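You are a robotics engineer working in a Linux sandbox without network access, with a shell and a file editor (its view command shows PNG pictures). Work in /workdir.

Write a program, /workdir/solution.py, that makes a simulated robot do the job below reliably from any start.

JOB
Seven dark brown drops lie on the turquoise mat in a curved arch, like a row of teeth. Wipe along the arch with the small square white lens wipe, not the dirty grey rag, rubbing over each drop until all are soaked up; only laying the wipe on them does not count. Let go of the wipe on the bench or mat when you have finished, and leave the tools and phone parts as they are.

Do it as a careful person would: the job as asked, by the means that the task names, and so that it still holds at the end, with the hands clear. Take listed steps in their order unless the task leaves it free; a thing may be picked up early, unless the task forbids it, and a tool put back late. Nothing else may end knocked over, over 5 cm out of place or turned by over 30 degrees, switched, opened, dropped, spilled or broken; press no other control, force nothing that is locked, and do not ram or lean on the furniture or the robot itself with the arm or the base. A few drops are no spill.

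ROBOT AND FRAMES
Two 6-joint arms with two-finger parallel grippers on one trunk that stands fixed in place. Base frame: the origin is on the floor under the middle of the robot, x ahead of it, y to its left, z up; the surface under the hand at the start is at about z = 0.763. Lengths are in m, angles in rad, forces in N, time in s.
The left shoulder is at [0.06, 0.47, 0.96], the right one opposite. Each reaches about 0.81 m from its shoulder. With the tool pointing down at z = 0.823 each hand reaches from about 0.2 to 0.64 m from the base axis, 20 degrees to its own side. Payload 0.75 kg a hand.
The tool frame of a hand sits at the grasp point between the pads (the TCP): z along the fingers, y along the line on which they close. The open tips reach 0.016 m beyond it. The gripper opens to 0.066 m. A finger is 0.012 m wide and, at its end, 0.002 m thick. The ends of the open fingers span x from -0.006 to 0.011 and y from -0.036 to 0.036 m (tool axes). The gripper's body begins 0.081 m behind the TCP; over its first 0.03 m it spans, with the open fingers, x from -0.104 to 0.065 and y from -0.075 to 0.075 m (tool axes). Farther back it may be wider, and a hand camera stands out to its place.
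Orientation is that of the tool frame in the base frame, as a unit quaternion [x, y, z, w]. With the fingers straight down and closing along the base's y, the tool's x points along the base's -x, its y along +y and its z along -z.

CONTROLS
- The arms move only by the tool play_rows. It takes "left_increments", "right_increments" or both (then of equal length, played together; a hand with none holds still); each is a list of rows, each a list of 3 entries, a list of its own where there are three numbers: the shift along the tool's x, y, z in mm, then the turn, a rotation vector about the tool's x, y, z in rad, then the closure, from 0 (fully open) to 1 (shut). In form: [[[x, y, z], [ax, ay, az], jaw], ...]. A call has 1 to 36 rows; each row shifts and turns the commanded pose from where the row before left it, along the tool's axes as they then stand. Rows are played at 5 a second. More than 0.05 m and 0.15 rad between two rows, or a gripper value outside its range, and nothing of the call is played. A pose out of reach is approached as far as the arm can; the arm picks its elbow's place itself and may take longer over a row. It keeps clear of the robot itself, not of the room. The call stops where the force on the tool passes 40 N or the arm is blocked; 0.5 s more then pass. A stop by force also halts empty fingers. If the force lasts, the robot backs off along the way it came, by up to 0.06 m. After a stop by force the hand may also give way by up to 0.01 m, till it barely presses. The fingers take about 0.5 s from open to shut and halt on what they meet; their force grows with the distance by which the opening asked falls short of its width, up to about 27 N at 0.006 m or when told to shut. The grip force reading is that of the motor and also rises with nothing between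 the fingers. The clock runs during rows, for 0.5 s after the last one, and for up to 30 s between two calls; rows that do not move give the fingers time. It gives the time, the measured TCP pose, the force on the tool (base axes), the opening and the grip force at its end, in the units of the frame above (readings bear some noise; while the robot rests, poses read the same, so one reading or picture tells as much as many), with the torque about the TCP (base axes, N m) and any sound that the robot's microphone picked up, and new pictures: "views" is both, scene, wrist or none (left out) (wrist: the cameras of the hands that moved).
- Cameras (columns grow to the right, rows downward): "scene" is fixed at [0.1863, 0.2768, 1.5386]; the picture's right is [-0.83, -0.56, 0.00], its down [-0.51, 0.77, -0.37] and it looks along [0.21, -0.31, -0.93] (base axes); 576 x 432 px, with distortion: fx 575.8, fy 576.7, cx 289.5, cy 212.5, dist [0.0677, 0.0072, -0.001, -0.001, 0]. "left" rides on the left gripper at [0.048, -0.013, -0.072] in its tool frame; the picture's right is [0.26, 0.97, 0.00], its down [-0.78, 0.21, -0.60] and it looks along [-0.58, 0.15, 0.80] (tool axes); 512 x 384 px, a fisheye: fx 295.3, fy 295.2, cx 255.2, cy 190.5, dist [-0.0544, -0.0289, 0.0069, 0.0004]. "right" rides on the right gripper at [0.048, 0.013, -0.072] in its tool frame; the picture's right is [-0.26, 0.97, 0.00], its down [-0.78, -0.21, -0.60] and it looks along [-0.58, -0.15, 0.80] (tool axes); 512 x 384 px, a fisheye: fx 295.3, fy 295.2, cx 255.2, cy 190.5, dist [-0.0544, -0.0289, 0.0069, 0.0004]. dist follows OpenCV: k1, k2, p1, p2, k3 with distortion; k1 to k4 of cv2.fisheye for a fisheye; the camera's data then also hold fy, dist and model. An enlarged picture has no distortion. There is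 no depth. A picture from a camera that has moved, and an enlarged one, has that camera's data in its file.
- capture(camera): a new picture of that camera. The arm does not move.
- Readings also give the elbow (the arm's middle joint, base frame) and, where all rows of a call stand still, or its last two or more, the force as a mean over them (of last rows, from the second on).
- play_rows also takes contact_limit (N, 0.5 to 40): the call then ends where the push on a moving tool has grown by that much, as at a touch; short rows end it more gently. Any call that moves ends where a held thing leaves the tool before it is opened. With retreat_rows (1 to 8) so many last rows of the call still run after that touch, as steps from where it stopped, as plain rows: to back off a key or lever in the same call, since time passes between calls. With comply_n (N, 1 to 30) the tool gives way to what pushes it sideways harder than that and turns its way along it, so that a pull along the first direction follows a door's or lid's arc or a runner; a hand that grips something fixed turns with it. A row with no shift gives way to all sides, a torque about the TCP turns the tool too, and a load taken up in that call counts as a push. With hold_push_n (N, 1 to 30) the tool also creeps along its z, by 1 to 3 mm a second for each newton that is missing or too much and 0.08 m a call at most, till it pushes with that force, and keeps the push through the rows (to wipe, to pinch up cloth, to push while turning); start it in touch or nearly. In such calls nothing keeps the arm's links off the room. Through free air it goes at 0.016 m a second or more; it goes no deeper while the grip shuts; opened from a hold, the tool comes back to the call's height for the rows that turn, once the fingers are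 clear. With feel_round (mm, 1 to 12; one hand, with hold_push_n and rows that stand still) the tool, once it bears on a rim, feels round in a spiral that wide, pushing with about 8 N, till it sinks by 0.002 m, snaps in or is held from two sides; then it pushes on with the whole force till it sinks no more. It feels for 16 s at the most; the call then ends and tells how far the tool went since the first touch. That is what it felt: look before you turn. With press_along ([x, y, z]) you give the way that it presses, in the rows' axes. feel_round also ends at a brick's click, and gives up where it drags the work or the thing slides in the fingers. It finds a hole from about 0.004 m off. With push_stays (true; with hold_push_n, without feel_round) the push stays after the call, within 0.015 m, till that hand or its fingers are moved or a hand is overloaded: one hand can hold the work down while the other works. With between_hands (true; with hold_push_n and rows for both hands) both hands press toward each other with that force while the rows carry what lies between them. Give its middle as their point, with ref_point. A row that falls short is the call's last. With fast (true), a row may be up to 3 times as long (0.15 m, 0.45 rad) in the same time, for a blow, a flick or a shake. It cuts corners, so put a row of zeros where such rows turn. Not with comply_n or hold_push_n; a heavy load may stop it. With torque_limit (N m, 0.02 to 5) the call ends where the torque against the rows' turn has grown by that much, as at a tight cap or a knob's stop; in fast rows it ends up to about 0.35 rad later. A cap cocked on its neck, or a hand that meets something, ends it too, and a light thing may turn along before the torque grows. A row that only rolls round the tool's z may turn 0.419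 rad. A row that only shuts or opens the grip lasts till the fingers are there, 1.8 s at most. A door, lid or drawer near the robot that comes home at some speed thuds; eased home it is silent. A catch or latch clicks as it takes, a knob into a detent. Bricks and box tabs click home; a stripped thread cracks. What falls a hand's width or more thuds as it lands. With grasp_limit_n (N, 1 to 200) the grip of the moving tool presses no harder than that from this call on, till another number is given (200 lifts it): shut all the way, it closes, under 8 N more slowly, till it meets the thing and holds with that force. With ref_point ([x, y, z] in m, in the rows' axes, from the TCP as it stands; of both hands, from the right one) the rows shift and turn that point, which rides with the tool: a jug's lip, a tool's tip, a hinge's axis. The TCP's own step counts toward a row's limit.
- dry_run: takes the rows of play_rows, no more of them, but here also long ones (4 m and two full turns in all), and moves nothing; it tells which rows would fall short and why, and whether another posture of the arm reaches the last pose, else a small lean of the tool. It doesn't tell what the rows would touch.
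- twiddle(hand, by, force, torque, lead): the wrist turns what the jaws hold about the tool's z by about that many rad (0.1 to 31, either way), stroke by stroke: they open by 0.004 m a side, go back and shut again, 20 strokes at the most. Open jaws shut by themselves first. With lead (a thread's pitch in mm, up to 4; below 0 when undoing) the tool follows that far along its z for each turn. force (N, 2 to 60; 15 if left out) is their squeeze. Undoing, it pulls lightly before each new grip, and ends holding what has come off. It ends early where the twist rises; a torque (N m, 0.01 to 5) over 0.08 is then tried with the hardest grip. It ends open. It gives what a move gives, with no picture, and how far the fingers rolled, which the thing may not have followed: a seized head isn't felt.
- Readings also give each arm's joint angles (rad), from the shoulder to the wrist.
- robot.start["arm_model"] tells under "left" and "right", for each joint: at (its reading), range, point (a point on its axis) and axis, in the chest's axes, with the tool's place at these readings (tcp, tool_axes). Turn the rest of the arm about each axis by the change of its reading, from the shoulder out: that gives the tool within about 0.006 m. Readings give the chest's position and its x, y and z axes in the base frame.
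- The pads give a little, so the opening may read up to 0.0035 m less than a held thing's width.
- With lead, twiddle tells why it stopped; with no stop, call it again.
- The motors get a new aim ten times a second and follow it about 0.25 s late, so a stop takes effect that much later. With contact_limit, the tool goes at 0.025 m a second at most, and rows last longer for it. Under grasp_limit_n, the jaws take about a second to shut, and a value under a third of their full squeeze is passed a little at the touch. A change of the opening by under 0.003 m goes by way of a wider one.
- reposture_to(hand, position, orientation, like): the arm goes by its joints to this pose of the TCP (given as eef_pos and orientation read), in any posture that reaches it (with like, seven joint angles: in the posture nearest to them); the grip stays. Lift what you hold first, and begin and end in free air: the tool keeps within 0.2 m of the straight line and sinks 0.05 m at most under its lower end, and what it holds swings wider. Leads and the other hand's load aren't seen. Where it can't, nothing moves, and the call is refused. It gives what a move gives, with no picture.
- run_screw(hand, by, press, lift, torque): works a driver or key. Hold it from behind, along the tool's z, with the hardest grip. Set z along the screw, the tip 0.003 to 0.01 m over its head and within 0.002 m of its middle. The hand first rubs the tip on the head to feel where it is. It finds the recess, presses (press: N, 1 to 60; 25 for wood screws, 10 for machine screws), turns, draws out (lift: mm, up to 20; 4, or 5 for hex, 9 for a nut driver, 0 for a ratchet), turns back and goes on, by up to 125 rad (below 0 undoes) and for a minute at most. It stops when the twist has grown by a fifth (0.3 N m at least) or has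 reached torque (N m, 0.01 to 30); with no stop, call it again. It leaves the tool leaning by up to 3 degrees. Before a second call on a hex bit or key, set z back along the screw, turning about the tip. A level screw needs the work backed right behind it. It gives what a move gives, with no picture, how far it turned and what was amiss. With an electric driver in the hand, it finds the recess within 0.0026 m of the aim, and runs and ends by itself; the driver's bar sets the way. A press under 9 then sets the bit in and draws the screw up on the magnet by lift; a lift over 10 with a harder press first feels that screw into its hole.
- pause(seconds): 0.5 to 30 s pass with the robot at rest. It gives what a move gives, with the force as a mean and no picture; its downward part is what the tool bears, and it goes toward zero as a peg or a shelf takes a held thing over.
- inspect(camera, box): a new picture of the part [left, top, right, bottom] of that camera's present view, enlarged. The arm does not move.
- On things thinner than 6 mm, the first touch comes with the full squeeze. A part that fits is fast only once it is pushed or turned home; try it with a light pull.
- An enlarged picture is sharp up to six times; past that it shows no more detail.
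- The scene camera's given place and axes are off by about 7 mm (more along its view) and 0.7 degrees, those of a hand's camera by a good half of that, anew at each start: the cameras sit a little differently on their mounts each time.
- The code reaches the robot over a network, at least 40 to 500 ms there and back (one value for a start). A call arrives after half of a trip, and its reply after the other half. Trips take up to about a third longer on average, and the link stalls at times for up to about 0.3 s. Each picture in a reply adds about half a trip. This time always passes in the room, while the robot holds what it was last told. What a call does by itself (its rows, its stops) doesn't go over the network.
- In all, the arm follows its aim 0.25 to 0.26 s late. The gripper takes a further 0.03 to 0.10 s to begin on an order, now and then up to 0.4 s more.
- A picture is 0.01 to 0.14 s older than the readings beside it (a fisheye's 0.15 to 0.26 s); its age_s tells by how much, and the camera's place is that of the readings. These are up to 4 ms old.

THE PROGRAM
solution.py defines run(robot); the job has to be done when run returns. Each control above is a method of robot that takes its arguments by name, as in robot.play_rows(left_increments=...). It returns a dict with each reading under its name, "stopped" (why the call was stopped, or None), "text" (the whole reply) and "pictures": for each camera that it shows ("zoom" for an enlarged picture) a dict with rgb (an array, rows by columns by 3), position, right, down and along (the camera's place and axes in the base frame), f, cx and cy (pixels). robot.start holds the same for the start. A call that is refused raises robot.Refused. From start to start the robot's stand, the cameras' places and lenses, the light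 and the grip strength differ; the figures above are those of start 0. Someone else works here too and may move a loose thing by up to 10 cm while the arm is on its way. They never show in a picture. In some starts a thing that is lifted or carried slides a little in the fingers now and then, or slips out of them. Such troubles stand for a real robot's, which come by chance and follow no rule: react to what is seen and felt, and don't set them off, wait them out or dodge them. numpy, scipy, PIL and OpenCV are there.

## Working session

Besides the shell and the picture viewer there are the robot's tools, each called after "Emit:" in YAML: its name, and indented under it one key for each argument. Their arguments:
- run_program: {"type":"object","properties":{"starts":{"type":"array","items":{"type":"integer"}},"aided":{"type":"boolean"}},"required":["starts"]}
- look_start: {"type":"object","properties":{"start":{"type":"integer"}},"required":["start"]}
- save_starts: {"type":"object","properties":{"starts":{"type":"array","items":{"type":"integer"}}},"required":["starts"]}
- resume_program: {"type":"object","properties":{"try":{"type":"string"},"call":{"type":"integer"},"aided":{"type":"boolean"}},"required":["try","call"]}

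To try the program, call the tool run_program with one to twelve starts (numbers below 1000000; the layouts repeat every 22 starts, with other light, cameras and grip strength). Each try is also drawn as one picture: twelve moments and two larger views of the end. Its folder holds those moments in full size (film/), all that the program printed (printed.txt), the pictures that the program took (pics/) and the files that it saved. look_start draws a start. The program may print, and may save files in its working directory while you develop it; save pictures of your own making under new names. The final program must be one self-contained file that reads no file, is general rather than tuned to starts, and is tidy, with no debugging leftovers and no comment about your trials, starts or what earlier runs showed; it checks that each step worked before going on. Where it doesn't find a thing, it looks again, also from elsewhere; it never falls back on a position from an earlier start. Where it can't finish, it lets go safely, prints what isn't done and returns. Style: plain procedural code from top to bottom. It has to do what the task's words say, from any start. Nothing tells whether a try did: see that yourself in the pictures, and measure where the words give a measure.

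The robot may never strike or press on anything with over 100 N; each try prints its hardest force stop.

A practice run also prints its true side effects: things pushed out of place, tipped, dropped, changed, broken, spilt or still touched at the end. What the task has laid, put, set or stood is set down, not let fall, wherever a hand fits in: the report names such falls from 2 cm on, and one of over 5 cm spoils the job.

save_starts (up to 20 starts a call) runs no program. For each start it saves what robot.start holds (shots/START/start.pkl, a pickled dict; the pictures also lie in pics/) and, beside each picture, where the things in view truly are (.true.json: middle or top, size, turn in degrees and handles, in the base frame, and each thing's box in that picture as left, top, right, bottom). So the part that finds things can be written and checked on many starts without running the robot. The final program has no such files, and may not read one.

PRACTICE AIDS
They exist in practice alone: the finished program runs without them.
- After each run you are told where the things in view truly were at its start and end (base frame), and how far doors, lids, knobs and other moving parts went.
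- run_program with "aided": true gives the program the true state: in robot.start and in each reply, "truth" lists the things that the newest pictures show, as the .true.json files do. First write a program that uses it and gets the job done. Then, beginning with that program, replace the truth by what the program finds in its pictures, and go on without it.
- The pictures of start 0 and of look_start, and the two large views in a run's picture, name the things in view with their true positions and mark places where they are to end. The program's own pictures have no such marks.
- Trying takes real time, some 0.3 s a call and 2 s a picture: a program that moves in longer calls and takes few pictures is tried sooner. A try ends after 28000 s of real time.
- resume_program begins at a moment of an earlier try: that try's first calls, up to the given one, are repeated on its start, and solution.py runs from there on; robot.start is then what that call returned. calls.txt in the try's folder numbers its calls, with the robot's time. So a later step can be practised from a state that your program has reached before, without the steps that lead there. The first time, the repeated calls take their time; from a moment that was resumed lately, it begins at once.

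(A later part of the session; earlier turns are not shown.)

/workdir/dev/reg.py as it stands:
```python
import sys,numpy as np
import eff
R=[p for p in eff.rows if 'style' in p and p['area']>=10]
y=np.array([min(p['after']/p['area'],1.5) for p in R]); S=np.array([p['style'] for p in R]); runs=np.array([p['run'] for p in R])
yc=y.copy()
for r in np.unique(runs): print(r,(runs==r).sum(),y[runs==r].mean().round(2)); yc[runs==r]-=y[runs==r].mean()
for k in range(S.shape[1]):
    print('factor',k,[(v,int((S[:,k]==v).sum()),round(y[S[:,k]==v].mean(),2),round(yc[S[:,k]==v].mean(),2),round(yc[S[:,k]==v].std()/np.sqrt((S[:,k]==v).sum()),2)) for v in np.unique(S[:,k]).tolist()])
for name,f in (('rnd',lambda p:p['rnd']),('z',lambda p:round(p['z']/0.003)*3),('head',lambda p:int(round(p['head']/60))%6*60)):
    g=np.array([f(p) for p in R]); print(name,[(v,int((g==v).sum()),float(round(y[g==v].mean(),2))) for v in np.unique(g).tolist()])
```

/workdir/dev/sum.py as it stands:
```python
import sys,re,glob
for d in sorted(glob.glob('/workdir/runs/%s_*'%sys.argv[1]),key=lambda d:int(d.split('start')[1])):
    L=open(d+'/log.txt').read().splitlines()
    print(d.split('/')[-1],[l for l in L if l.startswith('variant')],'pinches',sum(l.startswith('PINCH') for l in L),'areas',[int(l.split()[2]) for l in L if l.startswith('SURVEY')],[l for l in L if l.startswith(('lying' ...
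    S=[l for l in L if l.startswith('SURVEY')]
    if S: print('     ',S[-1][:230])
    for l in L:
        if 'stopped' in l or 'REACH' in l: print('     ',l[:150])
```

Emit:
run_program:
  starts: [52,53,55,56,58,59,60,61]

```text
start 52: the program ran to its end; ended at 682 s after 189 calls; force stops 0; side effects: none; picture: runs/047_start52/film.png
truly, at the start (base frame, m): lens wipe middle [0.39, 0.24, 0.764], its own corners [[0.365, 0.292, 0.767], [0.343, 0.206, 0.763], [0.415, 0.189, 0.764], [0.436, 0.274, 0.766]], 100% lying open; steel spatula middle [0.358, -0.054, 0.765], turned 54.0 degrees; black tweezers arm middle [0.396, -0.049, 0.767], turned to 3.0 degrees (shut 3.0, open 0.0); black tweezers middle [0.403, -0.045, 0.764], turned 29.0 degrees; glue syringe plunger middle [0.417, -0.058, 0.766], slid to 0.0 (shut 0.0, open 0.019); glue crumb middle [0.347, -0.119, 0.764], turned -90.0 degrees; glue syringe middle [0.449, -0.039, 0.766], turned -150.0 degrees; steel spudger middle [0.442, -0.08, 0.766], turned 23.0 degrees; flux syringe plunger middle [0.387, -0.14, 0.766], slid to 0.0 (shut 0.0, open 0.019); flux syringe middle [0.424, -0.129, 0.766], turned -164.0 degrees; tape scrap middle [0.49, -0.014, 0.763], turned -90.0 degrees; data plug middle [0.341, -0.181, 0.768], turned 165.0 degrees; steel tweezers arm middle [0.413, -0.158, 0.767], turned to 3.0 degrees (shut 3.0, open 0.0); plastic disc middle [0.491, 0.12, 0.763], turned -90.0 degrees; crumpled tape middle [0.519, 0.019, 0.773], turned -91.0 degrees; steel tweezers middle [0.419, -0.156, 0.764], turned 16.0 degrees
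truly, at the end (base frame, m): lens wipe middle [0.392, 0.228, 0.764], its own corners [[0.385, 0.238, 0.763], [0.383, 0.237, 0.763], [0.395, 0.239, 0.763], [0.394, 0.235, 0.763]], 10% lying open; contact strip middle [0.344, 0.427, 0.76], turned -90.0 degrees; laminator lid middle [0.436, 0.602, 0.861], turned to -0.0 degrees (shut 0.0, open 100.0); contact strip middle [0.338, 0.429, 0.76], turned -90.0 degrees; tape wad middle [0.341, 0.442, 0.761], turned -90.0 degrees; new screen middle [0.443, 0.38, 0.769], turned -178.0 degrees; open phone frame middle [0.435, 0.378, 0.765], turned 179.0 degrees; backlight panel middle [0.427, 0.375, 0.761], turned -177.0 degrees; film tab middle [0.397, 0.336, 0.76], turned -90.0 degrees; vacuum laminator middle [0.435, 0.602, 0.806], turned -90.0 degrees; spray pump middle [0.635, 0.427, 0.924], slid to -0.0 (shut 0.0, open 0.006); side key middle [0.447, 0.287, 0.766], turned -90.0 degrees; six key middle [0.551, 0.404, 0.774], slid to -0.0 (shut 0.0, open 0.001); three key middle [0.55, 0.397, 0.774], slid to -0.0 (shut 0.0, open 0.001); nine key middle [0.551, 0.411, 0.774], slid to -0.0 (shut 0.0, open 0.001); foil scrap middle [0.532, 0.439, 0.76], turned -90.0 degrees
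truly, parts that move: black tweezers arm turns from 3 (shut) to 0 (open) degrees: 3 at the start, 3 to 3 on the way, 3 at the end; glue syringe plunger slides from 0 (shut) to 19 (open) mm: 0 at the start, 0 to 0 on the way, 0 at the end; flux syringe plunger slides from 0 (shut) to 19 (open) mm: 0 at the start, 0 to 0 on the way, 0 at the end; steel tweezers arm turns from 3 (shut) to 0 (open) degrees: 3 at the start, 3 to 3 on the way, 3 at the end; laminator power switch turns from -12 (shut) to 12 (open) degrees: -12 at the start, -12 to -12 on the way, -12 at the end; laminator lid turns from 0 (shut) to 100 (open) degrees: -0 at the start, -0 to -0 on the way, -0 at the end; laminator start button slides from 0 (shut) to 2 (open) mm: -0 at the start, -0 to -0 on the way, -0 at the end; spray pump slides from 0 (shut) to 6 (open) mm: -0 at the start, -0 to -0 on the way, -0 at the end
Not done: 2 droplet(s), 141 mm2 in all, are left on the mat.

start 53: the program ran to its end; ended at 408 s after 126 calls; force stops 0; side effects: none; picture: runs/047_start53/film.png
truly, at the start (base frame, m): lens wipe middle [0.39, 0.19, 0.764], its own corners [[0.365, 0.242, 0.767], [0.343, 0.156, 0.763], [0.415, 0.139, 0.764], [0.436, 0.224, 0.766]], 100% lying open; steel spatula middle [0.358, -0.104, 0.765], turned 54.0 degrees; spray pump middle [0.635, 0.377, 0.924], slid to -0.0 (shut 0.0, open 0.006); new screen middle [0.443, 0.33, 0.769], turned -178.0 degrees; black tweezers arm middle [0.396, -0.099, 0.767], turned to 3.0 degrees (shut 3.0, open 0.0); black tweezers middle [0.403, -0.095, 0.764], turned 29.0 degrees; open phone frame middle [0.435, 0.328, 0.765], turned 179.0 degrees; backlight panel middle [0.426, 0.325, 0.761], turned -177.0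 degrees; glue crumb middle [0.347, -0.169, 0.764], turned -90.0 degrees; glue syringe plunger middle [0.417, -0.108, 0.766], slid to 0.0 (shut 0.0, open 0.019); three key middle [0.55, 0.347, 0.774], slid to -0.0 (shut 0.0, open 0.001); six key middle [0.551, 0.354, 0.774], slid to -0.0 (shut 0.0, open 0.001); nine key middle [0.551, 0.361, 0.774], slid to -0.0 (shut 0.0, open 0.001); hash key middle [0.552, 0.367, 0.774], slid to -0.0 (shut 0.0, open 0.001); film tab middle [0.397, 0.286, 0.76], turned -90.0 degrees; okay key middle [0.562, 0.336, 0.774], slid to -0.0 (shut 0.0, open 0.001)
truly, at the end (base frame, m): lens wipe middle [0.393, 0.156, 0.764], its own corners [[0.396, 0.176, 0.763], [0.387, 0.166, 0.763], [0.403, 0.149, 0.763], [0.404, 0.169, 0.763]], 17% lying open; laminator lid middle [0.436, 0.552, 0.861], turned to -0.0 degrees (shut 0.0, open 100.0); laminator power switch middle [0.297, 0.525, 0.809], turned to -12.0 degrees (shut -12.0, open 12.0); vacuum laminator middle [0.435, 0.552, 0.806], turned -90.0 degrees; tape wad middle [0.341, 0.392, 0.761], turned -90.0 degrees; contact strip middle [0.344, 0.377, 0.76], turned -90.0 degrees; contact strip middle [0.338, 0.379, 0.76], turned -90.0 degrees; new screen middle [0.443, 0.33, 0.769], turned -178.0 degrees; open phone frame middle [0.435, 0.328, 0.765], turned 179.0 degrees; backlight panel middle [0.426, 0.325, 0.761], turned -177.0 degrees; film tab middle [0.397, 0.286, 0.76], turned -90.0 degrees; foil scrap middle [0.532, 0.389, 0.76], turned -90.0 degrees; plastic spacer middle [0.537, 0.399, 0.761], turned -90.0 degrees; hash key middle [0.552, 0.367, 0.774], slid to -0.0 (shut 0.0, open 0.001); nine key middle [0.551, 0.361, 0.774], slid to -0.0 (shut 0.0, open 0.001); six key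 middle [0.551, 0.354, 0.774], slid to -0.0 (shut 0.0, open 0.001)
truly, parts that move: spray pump slides from 0 (shut) to 6 (open) mm: -0 at the start, -0 to -0 on the way, -0 at the end; black tweezers arm turns from 3 (shut) to 0 (open) degrees: 3 at the start, 3 to 3 on the way, 3 at the end; glue syringe plunger slides from 0 (shut) to 19 (open) mm: 0 at the start, 0 to 0 on the way, 0 at the end; three key slides from 0 (shut) to 1 (open) mm: -0 at the start, -0 to -0 on the way, -0 at the end; six key slides from 0 (shut) to 1 (open) mm: -0 at the start, -0 to -0 on the way, -0 at the end; nine key slides from 0 (shut) to 1 (open) mm: -0 at the start, -0 to -0 on the way, -0 at the end; hash key slides from 0 (shut) to 1 (open) mm: -0 at the start, -0 to -0 on the way, -0 at the end; okay key slides from 0 (shut) to 1 (open) mm: -0 at the start, -0 to -0 on the way, -0 at the end
Not done: 3 droplet(s), 273 mm2 in all, are left on the mat.

start 55: the program ran to its end; ended at 700 s after 189 calls; force stops 0; side effects: none; picture: runs/047_start55/film.png
truly, at the start (base frame, m): lens wipe middle [0.39, 0.24, 0.764], its own corners [[0.365, 0.292, 0.767], [0.343, 0.206, 0.763], [0.415, 0.189, 0.764], [0.436, 0.274, 0.766]], 100% lying open; laminator lid middle [0.436, 0.602, 0.861], turned to -0.0 degrees (shut 0.0, open 100.0); new screen middle [0.443, 0.38, 0.769], turned -178.0 degrees; tape wad middle [0.341, 0.442, 0.761], turned -90.0 degrees; open phone frame middle [0.435, 0.378, 0.765], turned 179.0 degrees; contact strip middle [0.344, 0.427, 0.76], turned -90.0 degrees; steel spatula middle [0.358, -0.054, 0.765], turned 54.0 degrees; contact strip middle [0.338, 0.429, 0.76], turned -90.0 degrees; backlight panel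 middle [0.427, 0.375, 0.761], turned -177.0 degrees; black tweezers arm middle [0.396, -0.049, 0.767], turned to 3.0 degrees (shut 3.0, open 0.0); black tweezers middle [0.403, -0.045, 0.764], turned 29.0 degrees; film tab middle [0.397, 0.336, 0.76], turned -90.0 degrees; glue crumb middle [0.347, -0.119, 0.764], turned -90.0 degrees; vacuum laminator middle [0.435, 0.602, 0.806], turned -90.0 degrees; laminator power switch middle [0.297, 0.575, 0.809], turned to -12.0 degrees (shut -12.0, open 12.0); glue syringe plunger middle [0.417, -0.058, 0.766], slid to 0.0 (shut 0.0, open 0.019)
truly, at the end (base frame, m): lens wipe middle [0.396, 0.224, 0.764], its own corners [[0.39, 0.235, 0.764], [0.387, 0.225, 0.763], [0.398, 0.228, 0.763], [0.395, 0.241, 0.763]], 10% lying open; laminator lid middle [0.436, 0.602, 0.861], turned to -0.0 degrees (shut 0.0, open 100.0); contact strip middle [0.344, 0.427, 0.76], turned -90.0 degrees; tape wad middle [0.341, 0.442, 0.761], turned -90.0 degrees; contact strip middle [0.338, 0.429, 0.76], turned -90.0 degrees; new screen middle [0.443, 0.38, 0.769], turned -178.0 degrees; open phone frame middle [0.435, 0.378, 0.765], turned 179.0 degrees; backlight panel middle [0.427, 0.375, 0.761], turned -177.0 degrees; film tab middle [0.397, 0.336, 0.76], turned -90.0 degrees; laminator power switch middle [0.297, 0.575, 0.809], turned to -12.0 degrees (shut -12.0, open 12.0); vacuum laminator middle [0.435, 0.602, 0.806], turned -90.0 degrees; side key middle [0.447, 0.287, 0.766], turned -90.0 degrees; laminator start button middle [0.301, 0.62, 0.81], slid to -0.0 (shut 0.0, open 0.002); nine key middle [0.551, 0.411, 0.774], slid to -0.0 (shut 0.0, open 0.001); six key middle [0.551, 0.404, 0.774], slid to -0.0 (shut 0.0, open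 0.001); three key middle [0.55, 0.397, 0.774], slid to -0.0 (shut 0.0, open 0.001)
truly, parts that move: laminator lid turns from 0 (shut) to 100 (open) degrees: -0 at the start, -0 to -0 on the way, -0 at the end; black tweezers arm turns from 3 (shut) to 0 (open) degrees: 3 at the start, 3 to 3 on the way, 3 at the end; laminator power switch turns from -12 (shut) to 12 (open) degrees: -12 at the start, -12 to -12 on the way, -12 at the end; glue syringe plunger slides from 0 (shut) to 19 (open) mm: 0 at the start, 0 to 0 on the way, 0 at the end; nine key slides from 0 (shut) to 1 (open) mm: -0 at the start, -0 to -0 on the way, -0 at the end; hash key slides from 0 (shut) to 1 (open) mm: -0 at the start, -0 to -0 on the way, -0 at the end; six key slides from 0 (shut) to 1 (open) mm: -0 at the start, -0 to -0 on the way, -0 at the end; laminator start button slides from 0 (shut) to 2 (open) mm: -0 at the start, -0 to -0 on the way, -0 at the end
The arch is wiped, and no drop is to be seen on the mat.

start 56: the program ran to its end; ended at 480 s after 160 calls; force stops 0; side effects: none; picture: runs/047_start56/film.png
truly, at the start (base frame, m): lens wipe middle [0.39, 0.19, 0.764], its own corners [[0.365, 0.242, 0.767], [0.343, 0.156, 0.763], [0.415, 0.139, 0.764], [0.436, 0.224, 0.766]], 100% lying open; new screen middle [0.443, 0.33, 0.769], turned -178.0 degrees; open phone frame middle [0.435, 0.328, 0.765], turned 179.0 degrees; backlight panel middle [0.426, 0.325, 0.761], turned -177.0 degrees; film tab middle [0.397, 0.286, 0.76], turned -90.0 degrees; spray pump middle [0.635, 0.377, 0.924], slid to -0.0 (shut 0.0, open 0.006); three key middle [0.55, 0.347, 0.774], slid to -0.0 (shut 0.0, open 0.001); six key middle [0.551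, 0.354, 0.774], slid to -0.0 (shut 0.0, open 0.001); nine key middle [0.551, 0.361, 0.774], slid to -0.0 (shut 0.0, open 0.001); contact strip middle [0.344, 0.377, 0.76], turned -90.0 degrees; contact strip middle [0.338, 0.379, 0.76], turned -90.0 degrees; tape wad middle [0.341, 0.392, 0.761], turned -90.0 degrees; okay key middle [0.562, 0.336, 0.774], slid to -0.0 (shut 0.0, open 0.001); five key middle [0.563, 0.353, 0.774], slid to -0.0 (shut 0.0, open 0.001); foil scrap middle [0.532, 0.389, 0.76], turned -90.0 degrees; plastic spacer middle [0.537, 0.399, 0.761], turned -90.0 degrees
truly, at the end (base frame, m): lens wipe middle [0.389, 0.172, 0.764], its own corners [[0.378, 0.172, 0.764], [0.376, 0.173, 0.763], [0.392, 0.184, 0.763], [0.377, 0.183, 0.763]], 11% lying open; laminator lid middle [0.436, 0.552, 0.861], turned to -0.0 degrees (shut 0.0, open 100.0); laminator power switch middle [0.297, 0.525, 0.809], turned to -12.0 degrees (shut -12.0, open 12.0); tape wad middle [0.341, 0.392, 0.761], turned -90.0 degrees; contact strip middle [0.344, 0.377, 0.76], turned -90.0 degrees; contact strip middle [0.338, 0.379, 0.76], turned -90.0 degrees; vacuum laminator middle [0.435, 0.552, 0.806], turned -90.0 degrees; new screen middle [0.443, 0.33, 0.769], turned -178.0 degrees; open phone frame middle [0.435, 0.328, 0.765], turned 179.0 degrees; backlight panel middle [0.426, 0.325, 0.761], turned -177.0 degrees; film tab middle [0.397, 0.286, 0.76], turned -90.0 degrees; foil scrap middle [0.532, 0.389, 0.76], turned -90.0 degrees; plastic spacer middle [0.537, 0.399, 0.761], turned -90.0 degrees; hash key middle [0.552, 0.367, 0.774], slid to -0.0 (shut 0.0, open 0.001); nine key middle [0.551, 0.361, 0.774], slid to -0.0 (shut 0.0, open 0.001); six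 key middle [0.551, 0.354, 0.774], slid to -0.0 (shut 0.0, open 0.001)
truly, parts that move: spray pump slides from 0 (shut) to 6 (open) mm: -0 at the start, -0 to -0 on the way, -0 at the end; three key slides from 0 (shut) to 1 (open) mm: -0 at the start, -0 to -0 on the way, -0 at the end; six key slides from 0 (shut) to 1 (open) mm: -0 at the start, -0 to -0 on the way, -0 at the end; nine key slides from 0 (shut) to 1 (open) mm: -0 at the start, -0 to -0 on the way, -0 at the end; okay key slides from 0 (shut) to 1 (open) mm: -0 at the start, -0 to -0 on the way, -0 at the end; five key slides from 0 (shut) to 1 (open) mm: -0 at the start, -0 to -0 on the way, -0 at the end; laminator lid turns from 0 (shut) to 100 (open) degrees: -0 at the start, -0 to -0 on the way, -0 at the end; laminator power switch turns from -12 (shut) to 12 (open) degrees: -12 at the start, -12 to -12 on the way, -12 at the end
Not done: 5 droplet(s), 215 mm2 in all, are left on the mat.

start 58: the program ran to its end; ended at 502 s after 161 calls; force stops 0; side effects: none; picture: runs/047_start58/film.png
truly, at the start (base frame, m): lens wipe middle [0.39, 0.24, 0.764], its own corners [[0.365, 0.292, 0.767], [0.343, 0.206, 0.763], [0.415, 0.189, 0.764], [0.436, 0.274, 0.766]], 100% lying open; steel spatula middle [0.358, -0.054, 0.765], turned 54.0 degrees; black tweezers arm middle [0.396, -0.049, 0.767], turned to 3.0 degrees (shut 3.0, open 0.0); black tweezers middle [0.403, -0.045, 0.764], turned 29.0 degrees; glue syringe plunger middle [0.417, -0.058, 0.766], slid to 0.0 (shut 0.0, open 0.019); glue syringe middle [0.449, -0.039, 0.766], turned -150.0 degrees; flux syringe plunger middle [0.387, -0.14, 0.766], slid to 0.0 (shut 0.0, open 0.019); steel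 spudger middle [0.442, -0.08, 0.766], turned 23.0 degrees; flux syringe middle [0.424, -0.129, 0.766], turned -164.0 degrees; data plug middle [0.341, -0.181, 0.768], turned 165.0 degrees; steel tweezers arm middle [0.413, -0.158, 0.767], turned to 3.0 degrees (shut 3.0, open 0.0); steel tweezers middle [0.419, -0.156, 0.764], turned 16.0 degrees; tape scrap middle [0.49, -0.014, 0.763], turned -90.0 degrees; abrasive pad middle [0.358, -0.213, 0.767], turned -91.0 degrees; new screen middle [0.443, 0.38, 0.769], turned -178.0 degrees; crumpled tape middle [0.519, 0.019, 0.773], turned -91.0 degrees
truly, at the end (base frame, m): lens wipe middle [0.39, 0.227, 0.764], its own corners [[0.381, 0.234, 0.763], [0.374, 0.234, 0.763], [0.39, 0.241, 0.764], [0.395, 0.232, 0.764]], 10% lying open; laminator lid middle [0.436, 0.602, 0.861], turned to -0.0 degrees (shut 0.0, open 100.0); contact strip middle [0.344, 0.427, 0.76], turned -90.0 degrees; tape wad middle [0.341, 0.442, 0.761], turned -90.0 degrees; contact strip middle [0.338, 0.429, 0.76], turned -90.0 degrees; new screen middle [0.443, 0.38, 0.769], turned -178.0 degrees; open phone frame middle [0.435, 0.378, 0.765], turned 179.0 degrees; backlight panel middle [0.427, 0.375, 0.761], turned -177.0 degrees; laminator power switch middle [0.297, 0.575, 0.809], turned to -12.0 degrees (shut -12.0, open 12.0); film tab middle [0.397, 0.336, 0.76], turned -90.0 degrees; vacuum laminator middle [0.435, 0.602, 0.806], turned -90.0 degrees; laminator start button middle [0.301, 0.62, 0.81], slid to -0.0 (shut 0.0, open 0.002); side key middle [0.447, 0.287, 0.766], turned -90.0 degrees; foil scrap middle [0.532, 0.439, 0.76], turned -90.0 degrees; nine key middle [0.551, 0.411, 0.774], slid to -0.0 (shut 0.0, open 0.001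); six key middle [0.551, 0.404, 0.774], slid to -0.0 (shut 0.0, open 0.001)
truly, parts that move: black tweezers arm turns from 3 (shut) to 0 (open) degrees: 3 at the start, 3 to 3 on the way, 3 at the end; glue syringe plunger slides from 0 (shut) to 19 (open) mm: 0 at the start, 0 to 0 on the way, 0 at the end; flux syringe plunger slides from 0 (shut) to 19 (open) mm: 0 at the start, 0 to 0 on the way, 0 at the end; steel tweezers arm turns from 3 (shut) to 0 (open) degrees: 3 at the start, 3 to 3 on the way, 3 at the end; spray pump slides from 0 (shut) to 6 (open) mm: -0 at the start, -0 to -0 on the way, -0 at the end; laminator lid turns from 0 (shut) to 100 (open) degrees: -0 at the start, -0 to -0 on the way, -0 at the end; three key slides from 0 (shut) to 1 (open) mm: -0 at the start, -0 to -0 on the way, -0 at the end; six key slides from 0 (shut) to 1 (open) mm: -0 at the start, -0 to -0 on the way, -0 at the end
Not done: 2 droplet(s), 224 mm2 in all, are left on the mat.

start 59: the program ran to its end; ended at 479 s after 140 calls; force stops 0; side effects: none; picture: runs/047_start59/film.png
truly, at the start (base frame, m): lens wipe middle [0.34, 0.24, 0.764], its own corners [[0.315, 0.292, 0.767], [0.293, 0.206, 0.763], [0.365, 0.189, 0.764], [0.386, 0.274, 0.766]], 100% lying open; steel spatula middle [0.308, -0.054, 0.765], turned 54.0 degrees; black tweezers arm middle [0.346, -0.049, 0.767], turned to 3.0 degrees (shut 3.0, open 0.0); black tweezers middle [0.353, -0.045, 0.764], turned 29.0 degrees; glue syringe plunger middle [0.367, -0.058, 0.766], slid to 0.0 (shut 0.0, open 0.019); glue syringe middle [0.399, -0.039, 0.766], turned -150.0 degrees; glue crumb middle [0.297, -0.119, 0.764], turned -90.0 degrees; new screen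 middle [0.393, 0.38, 0.769], turned -178.0 degrees; open phone frame middle [0.385, 0.378, 0.765], turned 179.0 degrees; backlight panel middle [0.377, 0.375, 0.761], turned -177.0 degrees; steel spudger middle [0.392, -0.08, 0.766], turned 23.0 degrees; film tab middle [0.347, 0.336, 0.76], turned -90.0 degrees; contact strip middle [0.294, 0.427, 0.76], turned -90.0 degrees; contact strip middle [0.288, 0.429, 0.76], turned -90.0 degrees; tape wad middle [0.291, 0.442, 0.761], turned -90.0 degrees; flux syringe plunger middle [0.337, -0.14, 0.766], slid to 0.0 (shut 0.0, open 0.019)
truly, at the end (base frame, m): lens wipe middle [0.325, 0.208, 0.764], its own corners [[0.322, 0.225, 0.764], [0.318, 0.206, 0.763], [0.334, 0.217, 0.763], [0.328, 0.227, 0.763]], 11% lying open; spray pump middle [0.585, 0.427, 0.924], slid to -0.0 (shut 0.0, open 0.006); laminator lid middle [0.386, 0.602, 0.861], turned to -0.0 degrees (shut 0.0, open 100.0); new screen middle [0.393, 0.38, 0.769], turned -178.0 degrees; open phone frame middle [0.385, 0.378, 0.765], turned 179.0 degrees; backlight panel middle [0.377, 0.375, 0.761], turned -177.0 degrees; contact strip middle [0.294, 0.427, 0.76], turned -90.0 degrees; tape wad middle [0.291, 0.442, 0.761], turned -90.0 degrees; contact strip middle [0.288, 0.429, 0.76], turned -90.0 degrees; film tab middle [0.347, 0.336, 0.76], turned -90.0 degrees; vacuum laminator middle [0.385, 0.602, 0.806], turned -90.0 degrees; plastic spacer middle [0.487, 0.449, 0.761], turned -90.0 degrees; okay key middle [0.512, 0.386, 0.774], slid to -0.0 (shut 0.0, open 0.001); laminator power switch middle [0.247, 0.575, 0.809], turned to -12.0 degrees (shut -12.0, open 12.0); keypad phone middle [0.511, 0.374, 0.767], turned -94.0 degrees; alcohol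 spray bottle middle [0.585, 0.427, 0.835], turned -90.0 degrees
truly, parts that move: black tweezers arm turns from 3 (shut) to 0 (open) degrees: 3 at the start, 3 to 3 on the way, 3 at the end; glue syringe plunger slides from 0 (shut) to 19 (open) mm: 0 at the start, 0 to 0 on the way, 0 at the end; flux syringe plunger slides from 0 (shut) to 19 (open) mm: 0 at the start, 0 to 0 on the way, 0 at the end; laminator lid turns from 0 (shut) to 100 (open) degrees: -0 at the start, -0 to -0 on the way, -0 at the end; spray pump slides from 0 (shut) to 6 (open) mm: -0 at the start, -0 to -0 on the way, -0 at the end; one key slides from 0 (shut) to 1 (open) mm: -0 at the start, -0 to -0 on the way, -0 at the end; laminator power switch turns from -12 (shut) to 12 (open) degrees: -12 at the start, -12 to -12 on the way, -12 at the end; seven key slides from 0 (shut) to 1 (open) mm: -0 at the start, -0 to -0 on the way, -0 at the end
Not done: 3 droplet(s), 87 mm2 in all, are left on the mat.

start 60: the program ran to its end; ended at 554 s after 164 calls; force stops 1, the hardest at 40 N; side effects: none; picture: runs/047_start60/film.png
truly, at the start (base frame, m): lens wipe middle [0.39, 0.24, 0.764], its own corners [[0.365, 0.292, 0.767], [0.343, 0.207, 0.763], [0.415, 0.189, 0.764], [0.436, 0.274, 0.766]], 100% lying open; steel spatula middle [0.358, -0.054, 0.765], turned 54.0 degrees; black tweezers arm middle [0.396, -0.049, 0.767], turned to 3.0 degrees (shut 3.0, open 0.0); black tweezers middle [0.403, -0.045, 0.764], turned 29.0 degrees; glue syringe plunger middle [0.417, -0.057, 0.766], slid to 0.0 (shut 0.0, open 0.019); glue syringe middle [0.449, -0.039, 0.766], turned -150.0 degrees; glue crumb middle [0.347, -0.119, 0.764], turned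 -90.0 degrees; steel spudger middle [0.442, -0.08, 0.766], turned 23.0 degrees; flux syringe plunger middle [0.387, -0.14, 0.766], slid to 0.0 (shut 0.0, open 0.019); flux syringe middle [0.424, -0.129, 0.766], turned -164.0 degrees; tape scrap middle [0.49, -0.014, 0.763], turned -90.0 degrees; steel tweezers arm middle [0.413, -0.158, 0.767], turned to 3.0 degrees (shut 3.0, open 0.0); steel tweezers middle [0.419, -0.156, 0.764], turned 16.0 degrees; tape wad middle [0.341, 0.442, 0.761], turned -90.0 degrees; crumpled tape middle [0.519, 0.019, 0.773], turned -91.0 degrees; data plug middle [0.341, -0.18, 0.768], turned 165.0 degrees
truly, at the end (base frame, m): lens wipe middle [0.385, 0.226, 0.764], its own corners [[0.382, 0.23, 0.764], [0.363, 0.232, 0.763], [0.389, 0.244, 0.764], [0.387, 0.231, 0.764]], 14% lying open; contact strip middle [0.343, 0.427, 0.76], turned -90.0 degrees; contact strip middle [0.338, 0.429, 0.76], turned -90.0 degrees; tape wad middle [0.341, 0.442, 0.761], turned -90.0 degrees; laminator lid middle [0.436, 0.602, 0.861], turned to -0.0 degrees (shut 0.0, open 100.0); new screen middle [0.442, 0.38, 0.769], turned -178.0 degrees; open phone frame middle [0.435, 0.378, 0.765], turned 179.0 degrees; backlight panel middle [0.426, 0.375, 0.761], turned -177.0 degrees; laminator power switch middle [0.297, 0.575, 0.809], turned to -12.0 degrees (shut -12.0, open 12.0); film tab middle [0.397, 0.336, 0.76], turned -90.0 degrees; vacuum laminator middle [0.435, 0.602, 0.806], turned -90.0 degrees; side key middle [0.447, 0.287, 0.766], turned -90.0 degrees; foil scrap middle [0.532, 0.439, 0.76], turned -90.0 degrees; six key middle [0.55, 0.404, 0.774], slid to -0.0 (shut 0.0, open 0.001); nine key middle [0.551, 0.411, 0.774], slid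 to -0.0 (shut 0.0, open 0.001); three key middle [0.55, 0.397, 0.774], slid to -0.0 (shut 0.0, open 0.001)
truly, parts that move: black tweezers arm turns from 3 (shut) to 0 (open) degrees: 3 at the start, 3 to 3 on the way, 3 at the end; glue syringe plunger slides from 0 (shut) to 19 (open) mm: 0 at the start, 0 to 0 on the way, 0 at the end; flux syringe plunger slides from 0 (shut) to 19 (open) mm: 0 at the start, 0 to 0 on the way, 0 at the end; steel tweezers arm turns from 3 (shut) to 0 (open) degrees: 3 at the start, 3 to 3 on the way, 3 at the end; laminator lid turns from 0 (shut) to 100 (open) degrees: -0 at the start, -0 to -0 on the way, -0 at the end; laminator power switch turns from -12 (shut) to 12 (open) degrees: -12 at the start, -12 to -12 on the way, -12 at the end; laminator start button slides from 0 (shut) to 2 (open) mm: -0 at the start, -0 to -0 on the way, -0 at the end; spray pump slides from 0 (shut) to 6 (open) mm: -0 at the start, -0 to -0 on the way, -0 at the end
Not done: 2 droplet(s), 110 mm2 in all, are left on the mat.

start 61: the program ran to its end; ended at 634 s after 188 calls; force stops 0; side effects: none; picture: runs/047_start61/film.png
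truly, at the start (base frame, m): lens wipe middle [0.39, 0.24, 0.764], its own corners [[0.365, 0.292, 0.767], [0.343, 0.206, 0.763], [0.415, 0.189, 0.764], [0.436, 0.274, 0.766]], 100% lying open; spray pump middle [0.635, 0.427, 0.924], slid to -0.0 (shut 0.0, open 0.006); laminator lid middle [0.436, 0.602, 0.861], turned to -0.0 degrees (shut 0.0, open 100.0); new screen middle [0.443, 0.38, 0.769], turned -178.0 degrees; open phone frame middle [0.435, 0.378, 0.765], turned 179.0 degrees; backlight panel middle [0.427, 0.375, 0.761], turned -177.0 degrees; film tab middle [0.397, 0.336, 0.76], turned -90.0 degrees; tape wad middle [0.341, 0.442, 0.761], turned -90.0 degrees; six key middle [0.551, 0.404, 0.774], slid to -0.0 (shut 0.0, open 0.001); three key middle [0.55, 0.397, 0.774], slid to -0.0 (shut 0.0, open 0.001); nine key middle [0.551, 0.411, 0.774], slid to -0.0 (shut 0.0, open 0.001); hash key middle [0.552, 0.417, 0.774], slid to -0.0 (shut 0.0, open 0.001); foil scrap middle [0.532, 0.439, 0.76], turned -90.0 degrees; five key middle [0.563, 0.403, 0.774], slid to -0.0 (shut 0.0, open 0.001); two key middle [0.563, 0.396, 0.774], slid to -0.0 (shut 0.0, open 0.001); eight key middle [0.564, 0.41, 0.774], slid to -0.0 (shut 0.0, open 0.001)
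truly, at the end (base frame, m): lens wipe middle [0.398, 0.22, 0.764], its own corners [[0.401, 0.235, 0.763], [0.403, 0.232, 0.764], [0.411, 0.217, 0.766], [0.392, 0.211, 0.763]], 9% lying open; laminator lid middle [0.436, 0.602, 0.861], turned to -0.0 degrees (shut 0.0, open 100.0); contact strip middle [0.344, 0.427, 0.76], turned -90.0 degrees; tape wad middle [0.341, 0.442, 0.761], turned -90.0 degrees; contact strip middle [0.338, 0.429, 0.76], turned -90.0 degrees; new screen middle [0.443, 0.38, 0.769], turned -178.0 degrees; open phone frame middle [0.435, 0.378, 0.765], turned 179.0 degrees; backlight panel middle [0.427, 0.375, 0.761], turned -177.0 degrees; laminator power switch middle [0.297, 0.575, 0.809], turned to -12.0 degrees (shut -12.0, open 12.0); film tab middle [0.397, 0.336, 0.76], turned -90.0 degrees; vacuum laminator middle [0.435, 0.602, 0.806], turned -90.0 degrees; laminator start button middle [0.301, 0.62, 0.81], slid to -0.0 (shut 0.0, open 0.002); side key middle [0.447, 0.287, 0.766], turned -90.0 degrees; foil scrap middle [0.532, 0.439, 0.76], turned -90.0 degrees; nine key middle [0.551, 0.411, 0.774], slid to -0.0 (shut 0.0, open 0.001); six key middle [0.551, 0.404, 0.774], slid to -0.0 (shut 0.0, open 0.001)
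truly, parts that move: spray pump slides from 0 (shut) to 6 (open) mm: -0 at the start, -0 to -0 on the way, -0 at the end; laminator lid turns from 0 (shut) to 100 (open) degrees: -0 at the start, -0 to -0 on the way, -0 at the end; six key slides from 0 (shut) to 1 (open) mm: -0 at the start, -0 to -0 on the way, -0 at the end; three key slides from 0 (shut) to 1 (open) mm: -0 at the start, -0 to -0 on the way, -0 at the end; nine key slides from 0 (shut) to 1 (open) mm: -0 at the start, -0 to -0 on the way, -0 at the end; hash key slides from 0 (shut) to 1 (open) mm: -0 at the start, -0 to -0 on the way, -0 at the end; five key slides from 0 (shut) to 1 (open) mm: -0 at the start, -0 to -0 on the way, -0 at the end; two key slides from 0 (shut) to 1 (open) mm: -0 at the start, -0 to -0 on the way, -0 at the end
Not done: 7 droplet(s), 173 mm2 in all, are left on the mat.
```

```bash
cd /workdir/dev; python sum.py 047 | cut -c1-230; python reg.py 047 | sed 's/np.float64//g'; for d in $(ls ../runs | grep -E "^047_"); do python tot.py $d 2>/dev/null | sed -n 2p | sed "s/^/$d /" | sed -E 's/, *-?[0-9]+//g' | cut -c1-140; done;  python ov.py 047_start53:2:4 047_start56:2:7 047_start58:2:7 | grep -c area
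```

```text
047_start52 ['variant (0.006, 0.008)'] pinches 1 areas [471, 124, 114, 68, 141] ['lying None [0.4309, 0.2332, 0.8163]', 'lying [0.4459, 0.2283] [0.4129, 0.2129, 0.8288]', 'lying [0.3945, 0.2257] [0.4289, 0.2324, 0.8173]']
      SURVEY area 141 [(114, 0.439, 0.134), (27, 0.347, 0.009)]
047_start53 ['variant (0.012, 0.008)'] pinches 1 areas [446, 308, 314, 235, 273] ['lying [0.3957, 0.1519] [0.428, 0.1799, 0.8155]']
      SURVEY area 273 [(129, 0.403, 0.148), (91, 0.374, 0.171), (53, 0.373, 0.194)]
047_start55 ['variant (0.006, 0.008)'] pinches 1 areas [274, 121, 142, 66, 0] ['lying [0.4373, 0.2454] [0.4318, 0.2355, 0.8146]', 'lying [0.392, 0.2201] [0.4289, 0.2345, 0.8152]']
      SURVEY area 0 []
047_start56 ['variant (0.012, 0.008)'] pinches 1 areas [412, 324, 235, 227, 215] ['lying [0.4295, 0.1939] [0.4216, 0.1867, 0.8086]', 'lying [0.3902, 0.1782] [0.4222, 0.1864, 0.8097]']
      SURVEY area 215 [(66, 0.337, 0.003), (61, 0.426, 0.015), (45, 0.445, 0.089), (37, 0.41, 0.167), (6, 0.378, 0.175)]
047_start58 ['variant (0.012, 0.008)'] pinches 1 areas [453, 213, 228, 116, 224] ['lying [0.44, 0.2367] [0.4332, 0.2257, 0.812]', 'lying [0.3905, 0.219] [0.4319, 0.2267, 0.8133]']
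      SURVEY area 224 [(192, 0.42, 0.179), (32, 0.343, 0.068)]
047_start59 ['variant (0.006, 0.008)'] pinches 1 areas [427, 299, 244, 301, 87] ['lying [0.3181, 0.2052] [0.3631, 0.2327, 0.8189]']
      SURVEY area 87 [(60, 0.301, 0.047), (23, 0.337, 0.179), (4, 0.332, 0.112)]
047_start60 ['variant (0.012, 0.008)'] pinches 1 areas [340, 379, 252, 152, 110] ['lying None [0.4218, 0.2431, 0.8136]', 'lying None [0.4054, 0.2221, 0.8252]', 'lying [0.3821, 0.2323] [0.421, 0.244, 0.814]']
      SURVEY area 110 [(82, 0.444, 0.119), (27, 0.42, 0.163)]
          3  t 307.4 [0.3768, 0.2833, 0.7962] [-7.0, -2.0, 38.0] [-0.0, -0.0, -2.63] F [4.6, -3.2, 2.1] open 0.0015 stopped in row 3 (left hand): the force 
047_start61 ['variant (0.012, 0.008)'] pinches 3 areas [407, 746, 447, 292, 173] ['lying [0.4046, 0.2223] [0.4355, 0.2441, 0.8172]']
      SURVEY area 173 [(57, 0.428, 0.137), (36, 0.446, 0.135), (32, 0.347, 0.024), (20, 0.406, 0.21), (13, 0.362, 0.071), (8, 0.451, 0.107), (8, 0.444, 0.173)]
047_start52 15 0.44
047_start53 10 0.27
047_start55 14 0.11
047_start56 13 0.65
047_start58 12 0.0
047_start59 11 0.02
047_start60 12 0.49
047_start61 10 0.09
factor 0 [(0.004, 51, (0.26), (0.01), (0.05)), (0.008, 46, (0.29), (-0.01), (0.06))]
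factor 1 [(0.008, 54, (0.24), (0.03), (0.05)), (0.02, 43, (0.31), (-0.04), (0.05))]
factor 2 [(-0.005, 50, (0.28), (-0.03), (0.06)), (0.01, 47, (0.26), (0.03), (0.05))]
rnd [(1, 30, 0.19), (2, 29, 0.26), (3, 20, 0.33), (4, 18, 0.37)]
z [(780, 5, 0.82), (783, 16, 0.44), (786, 44, 0.22), (789, 26, 0.2), (792, 6, 0.01)]
head [(0, 9, 0.3), (60, 8, 0.11), (120, 36, 0.35), (180, 8, 0.24), (240, 21, 0.38), (300, 15, 0.01)]
047_start52     964|  35  315| 774   46|1165   42|1277   33|1362   43|1490
047_start53    1187|  44  378| 703   79|1027  237|1193  198|1262  180|1268
047_start55    1189|  45  233| 747   44|1267   90|1552   46|1733    5|1819
047_start56    1406|  42  324| 548  250| 715  170|1017  168|1043  154|1064
047_start58    1347|  43  384| 747   42|1239  196|1478    4|1706  198|1767
047_start59    1327|  46  238|1100   30|1515  231|1556   68|1578   75|1779
047_start60    1318|  45  284| 787  301| 999  168|1294   78|1335   62|1353
047_start61    1289|  45  289| 373  379| 421  323| 539  235| 736  115|1091
12
```

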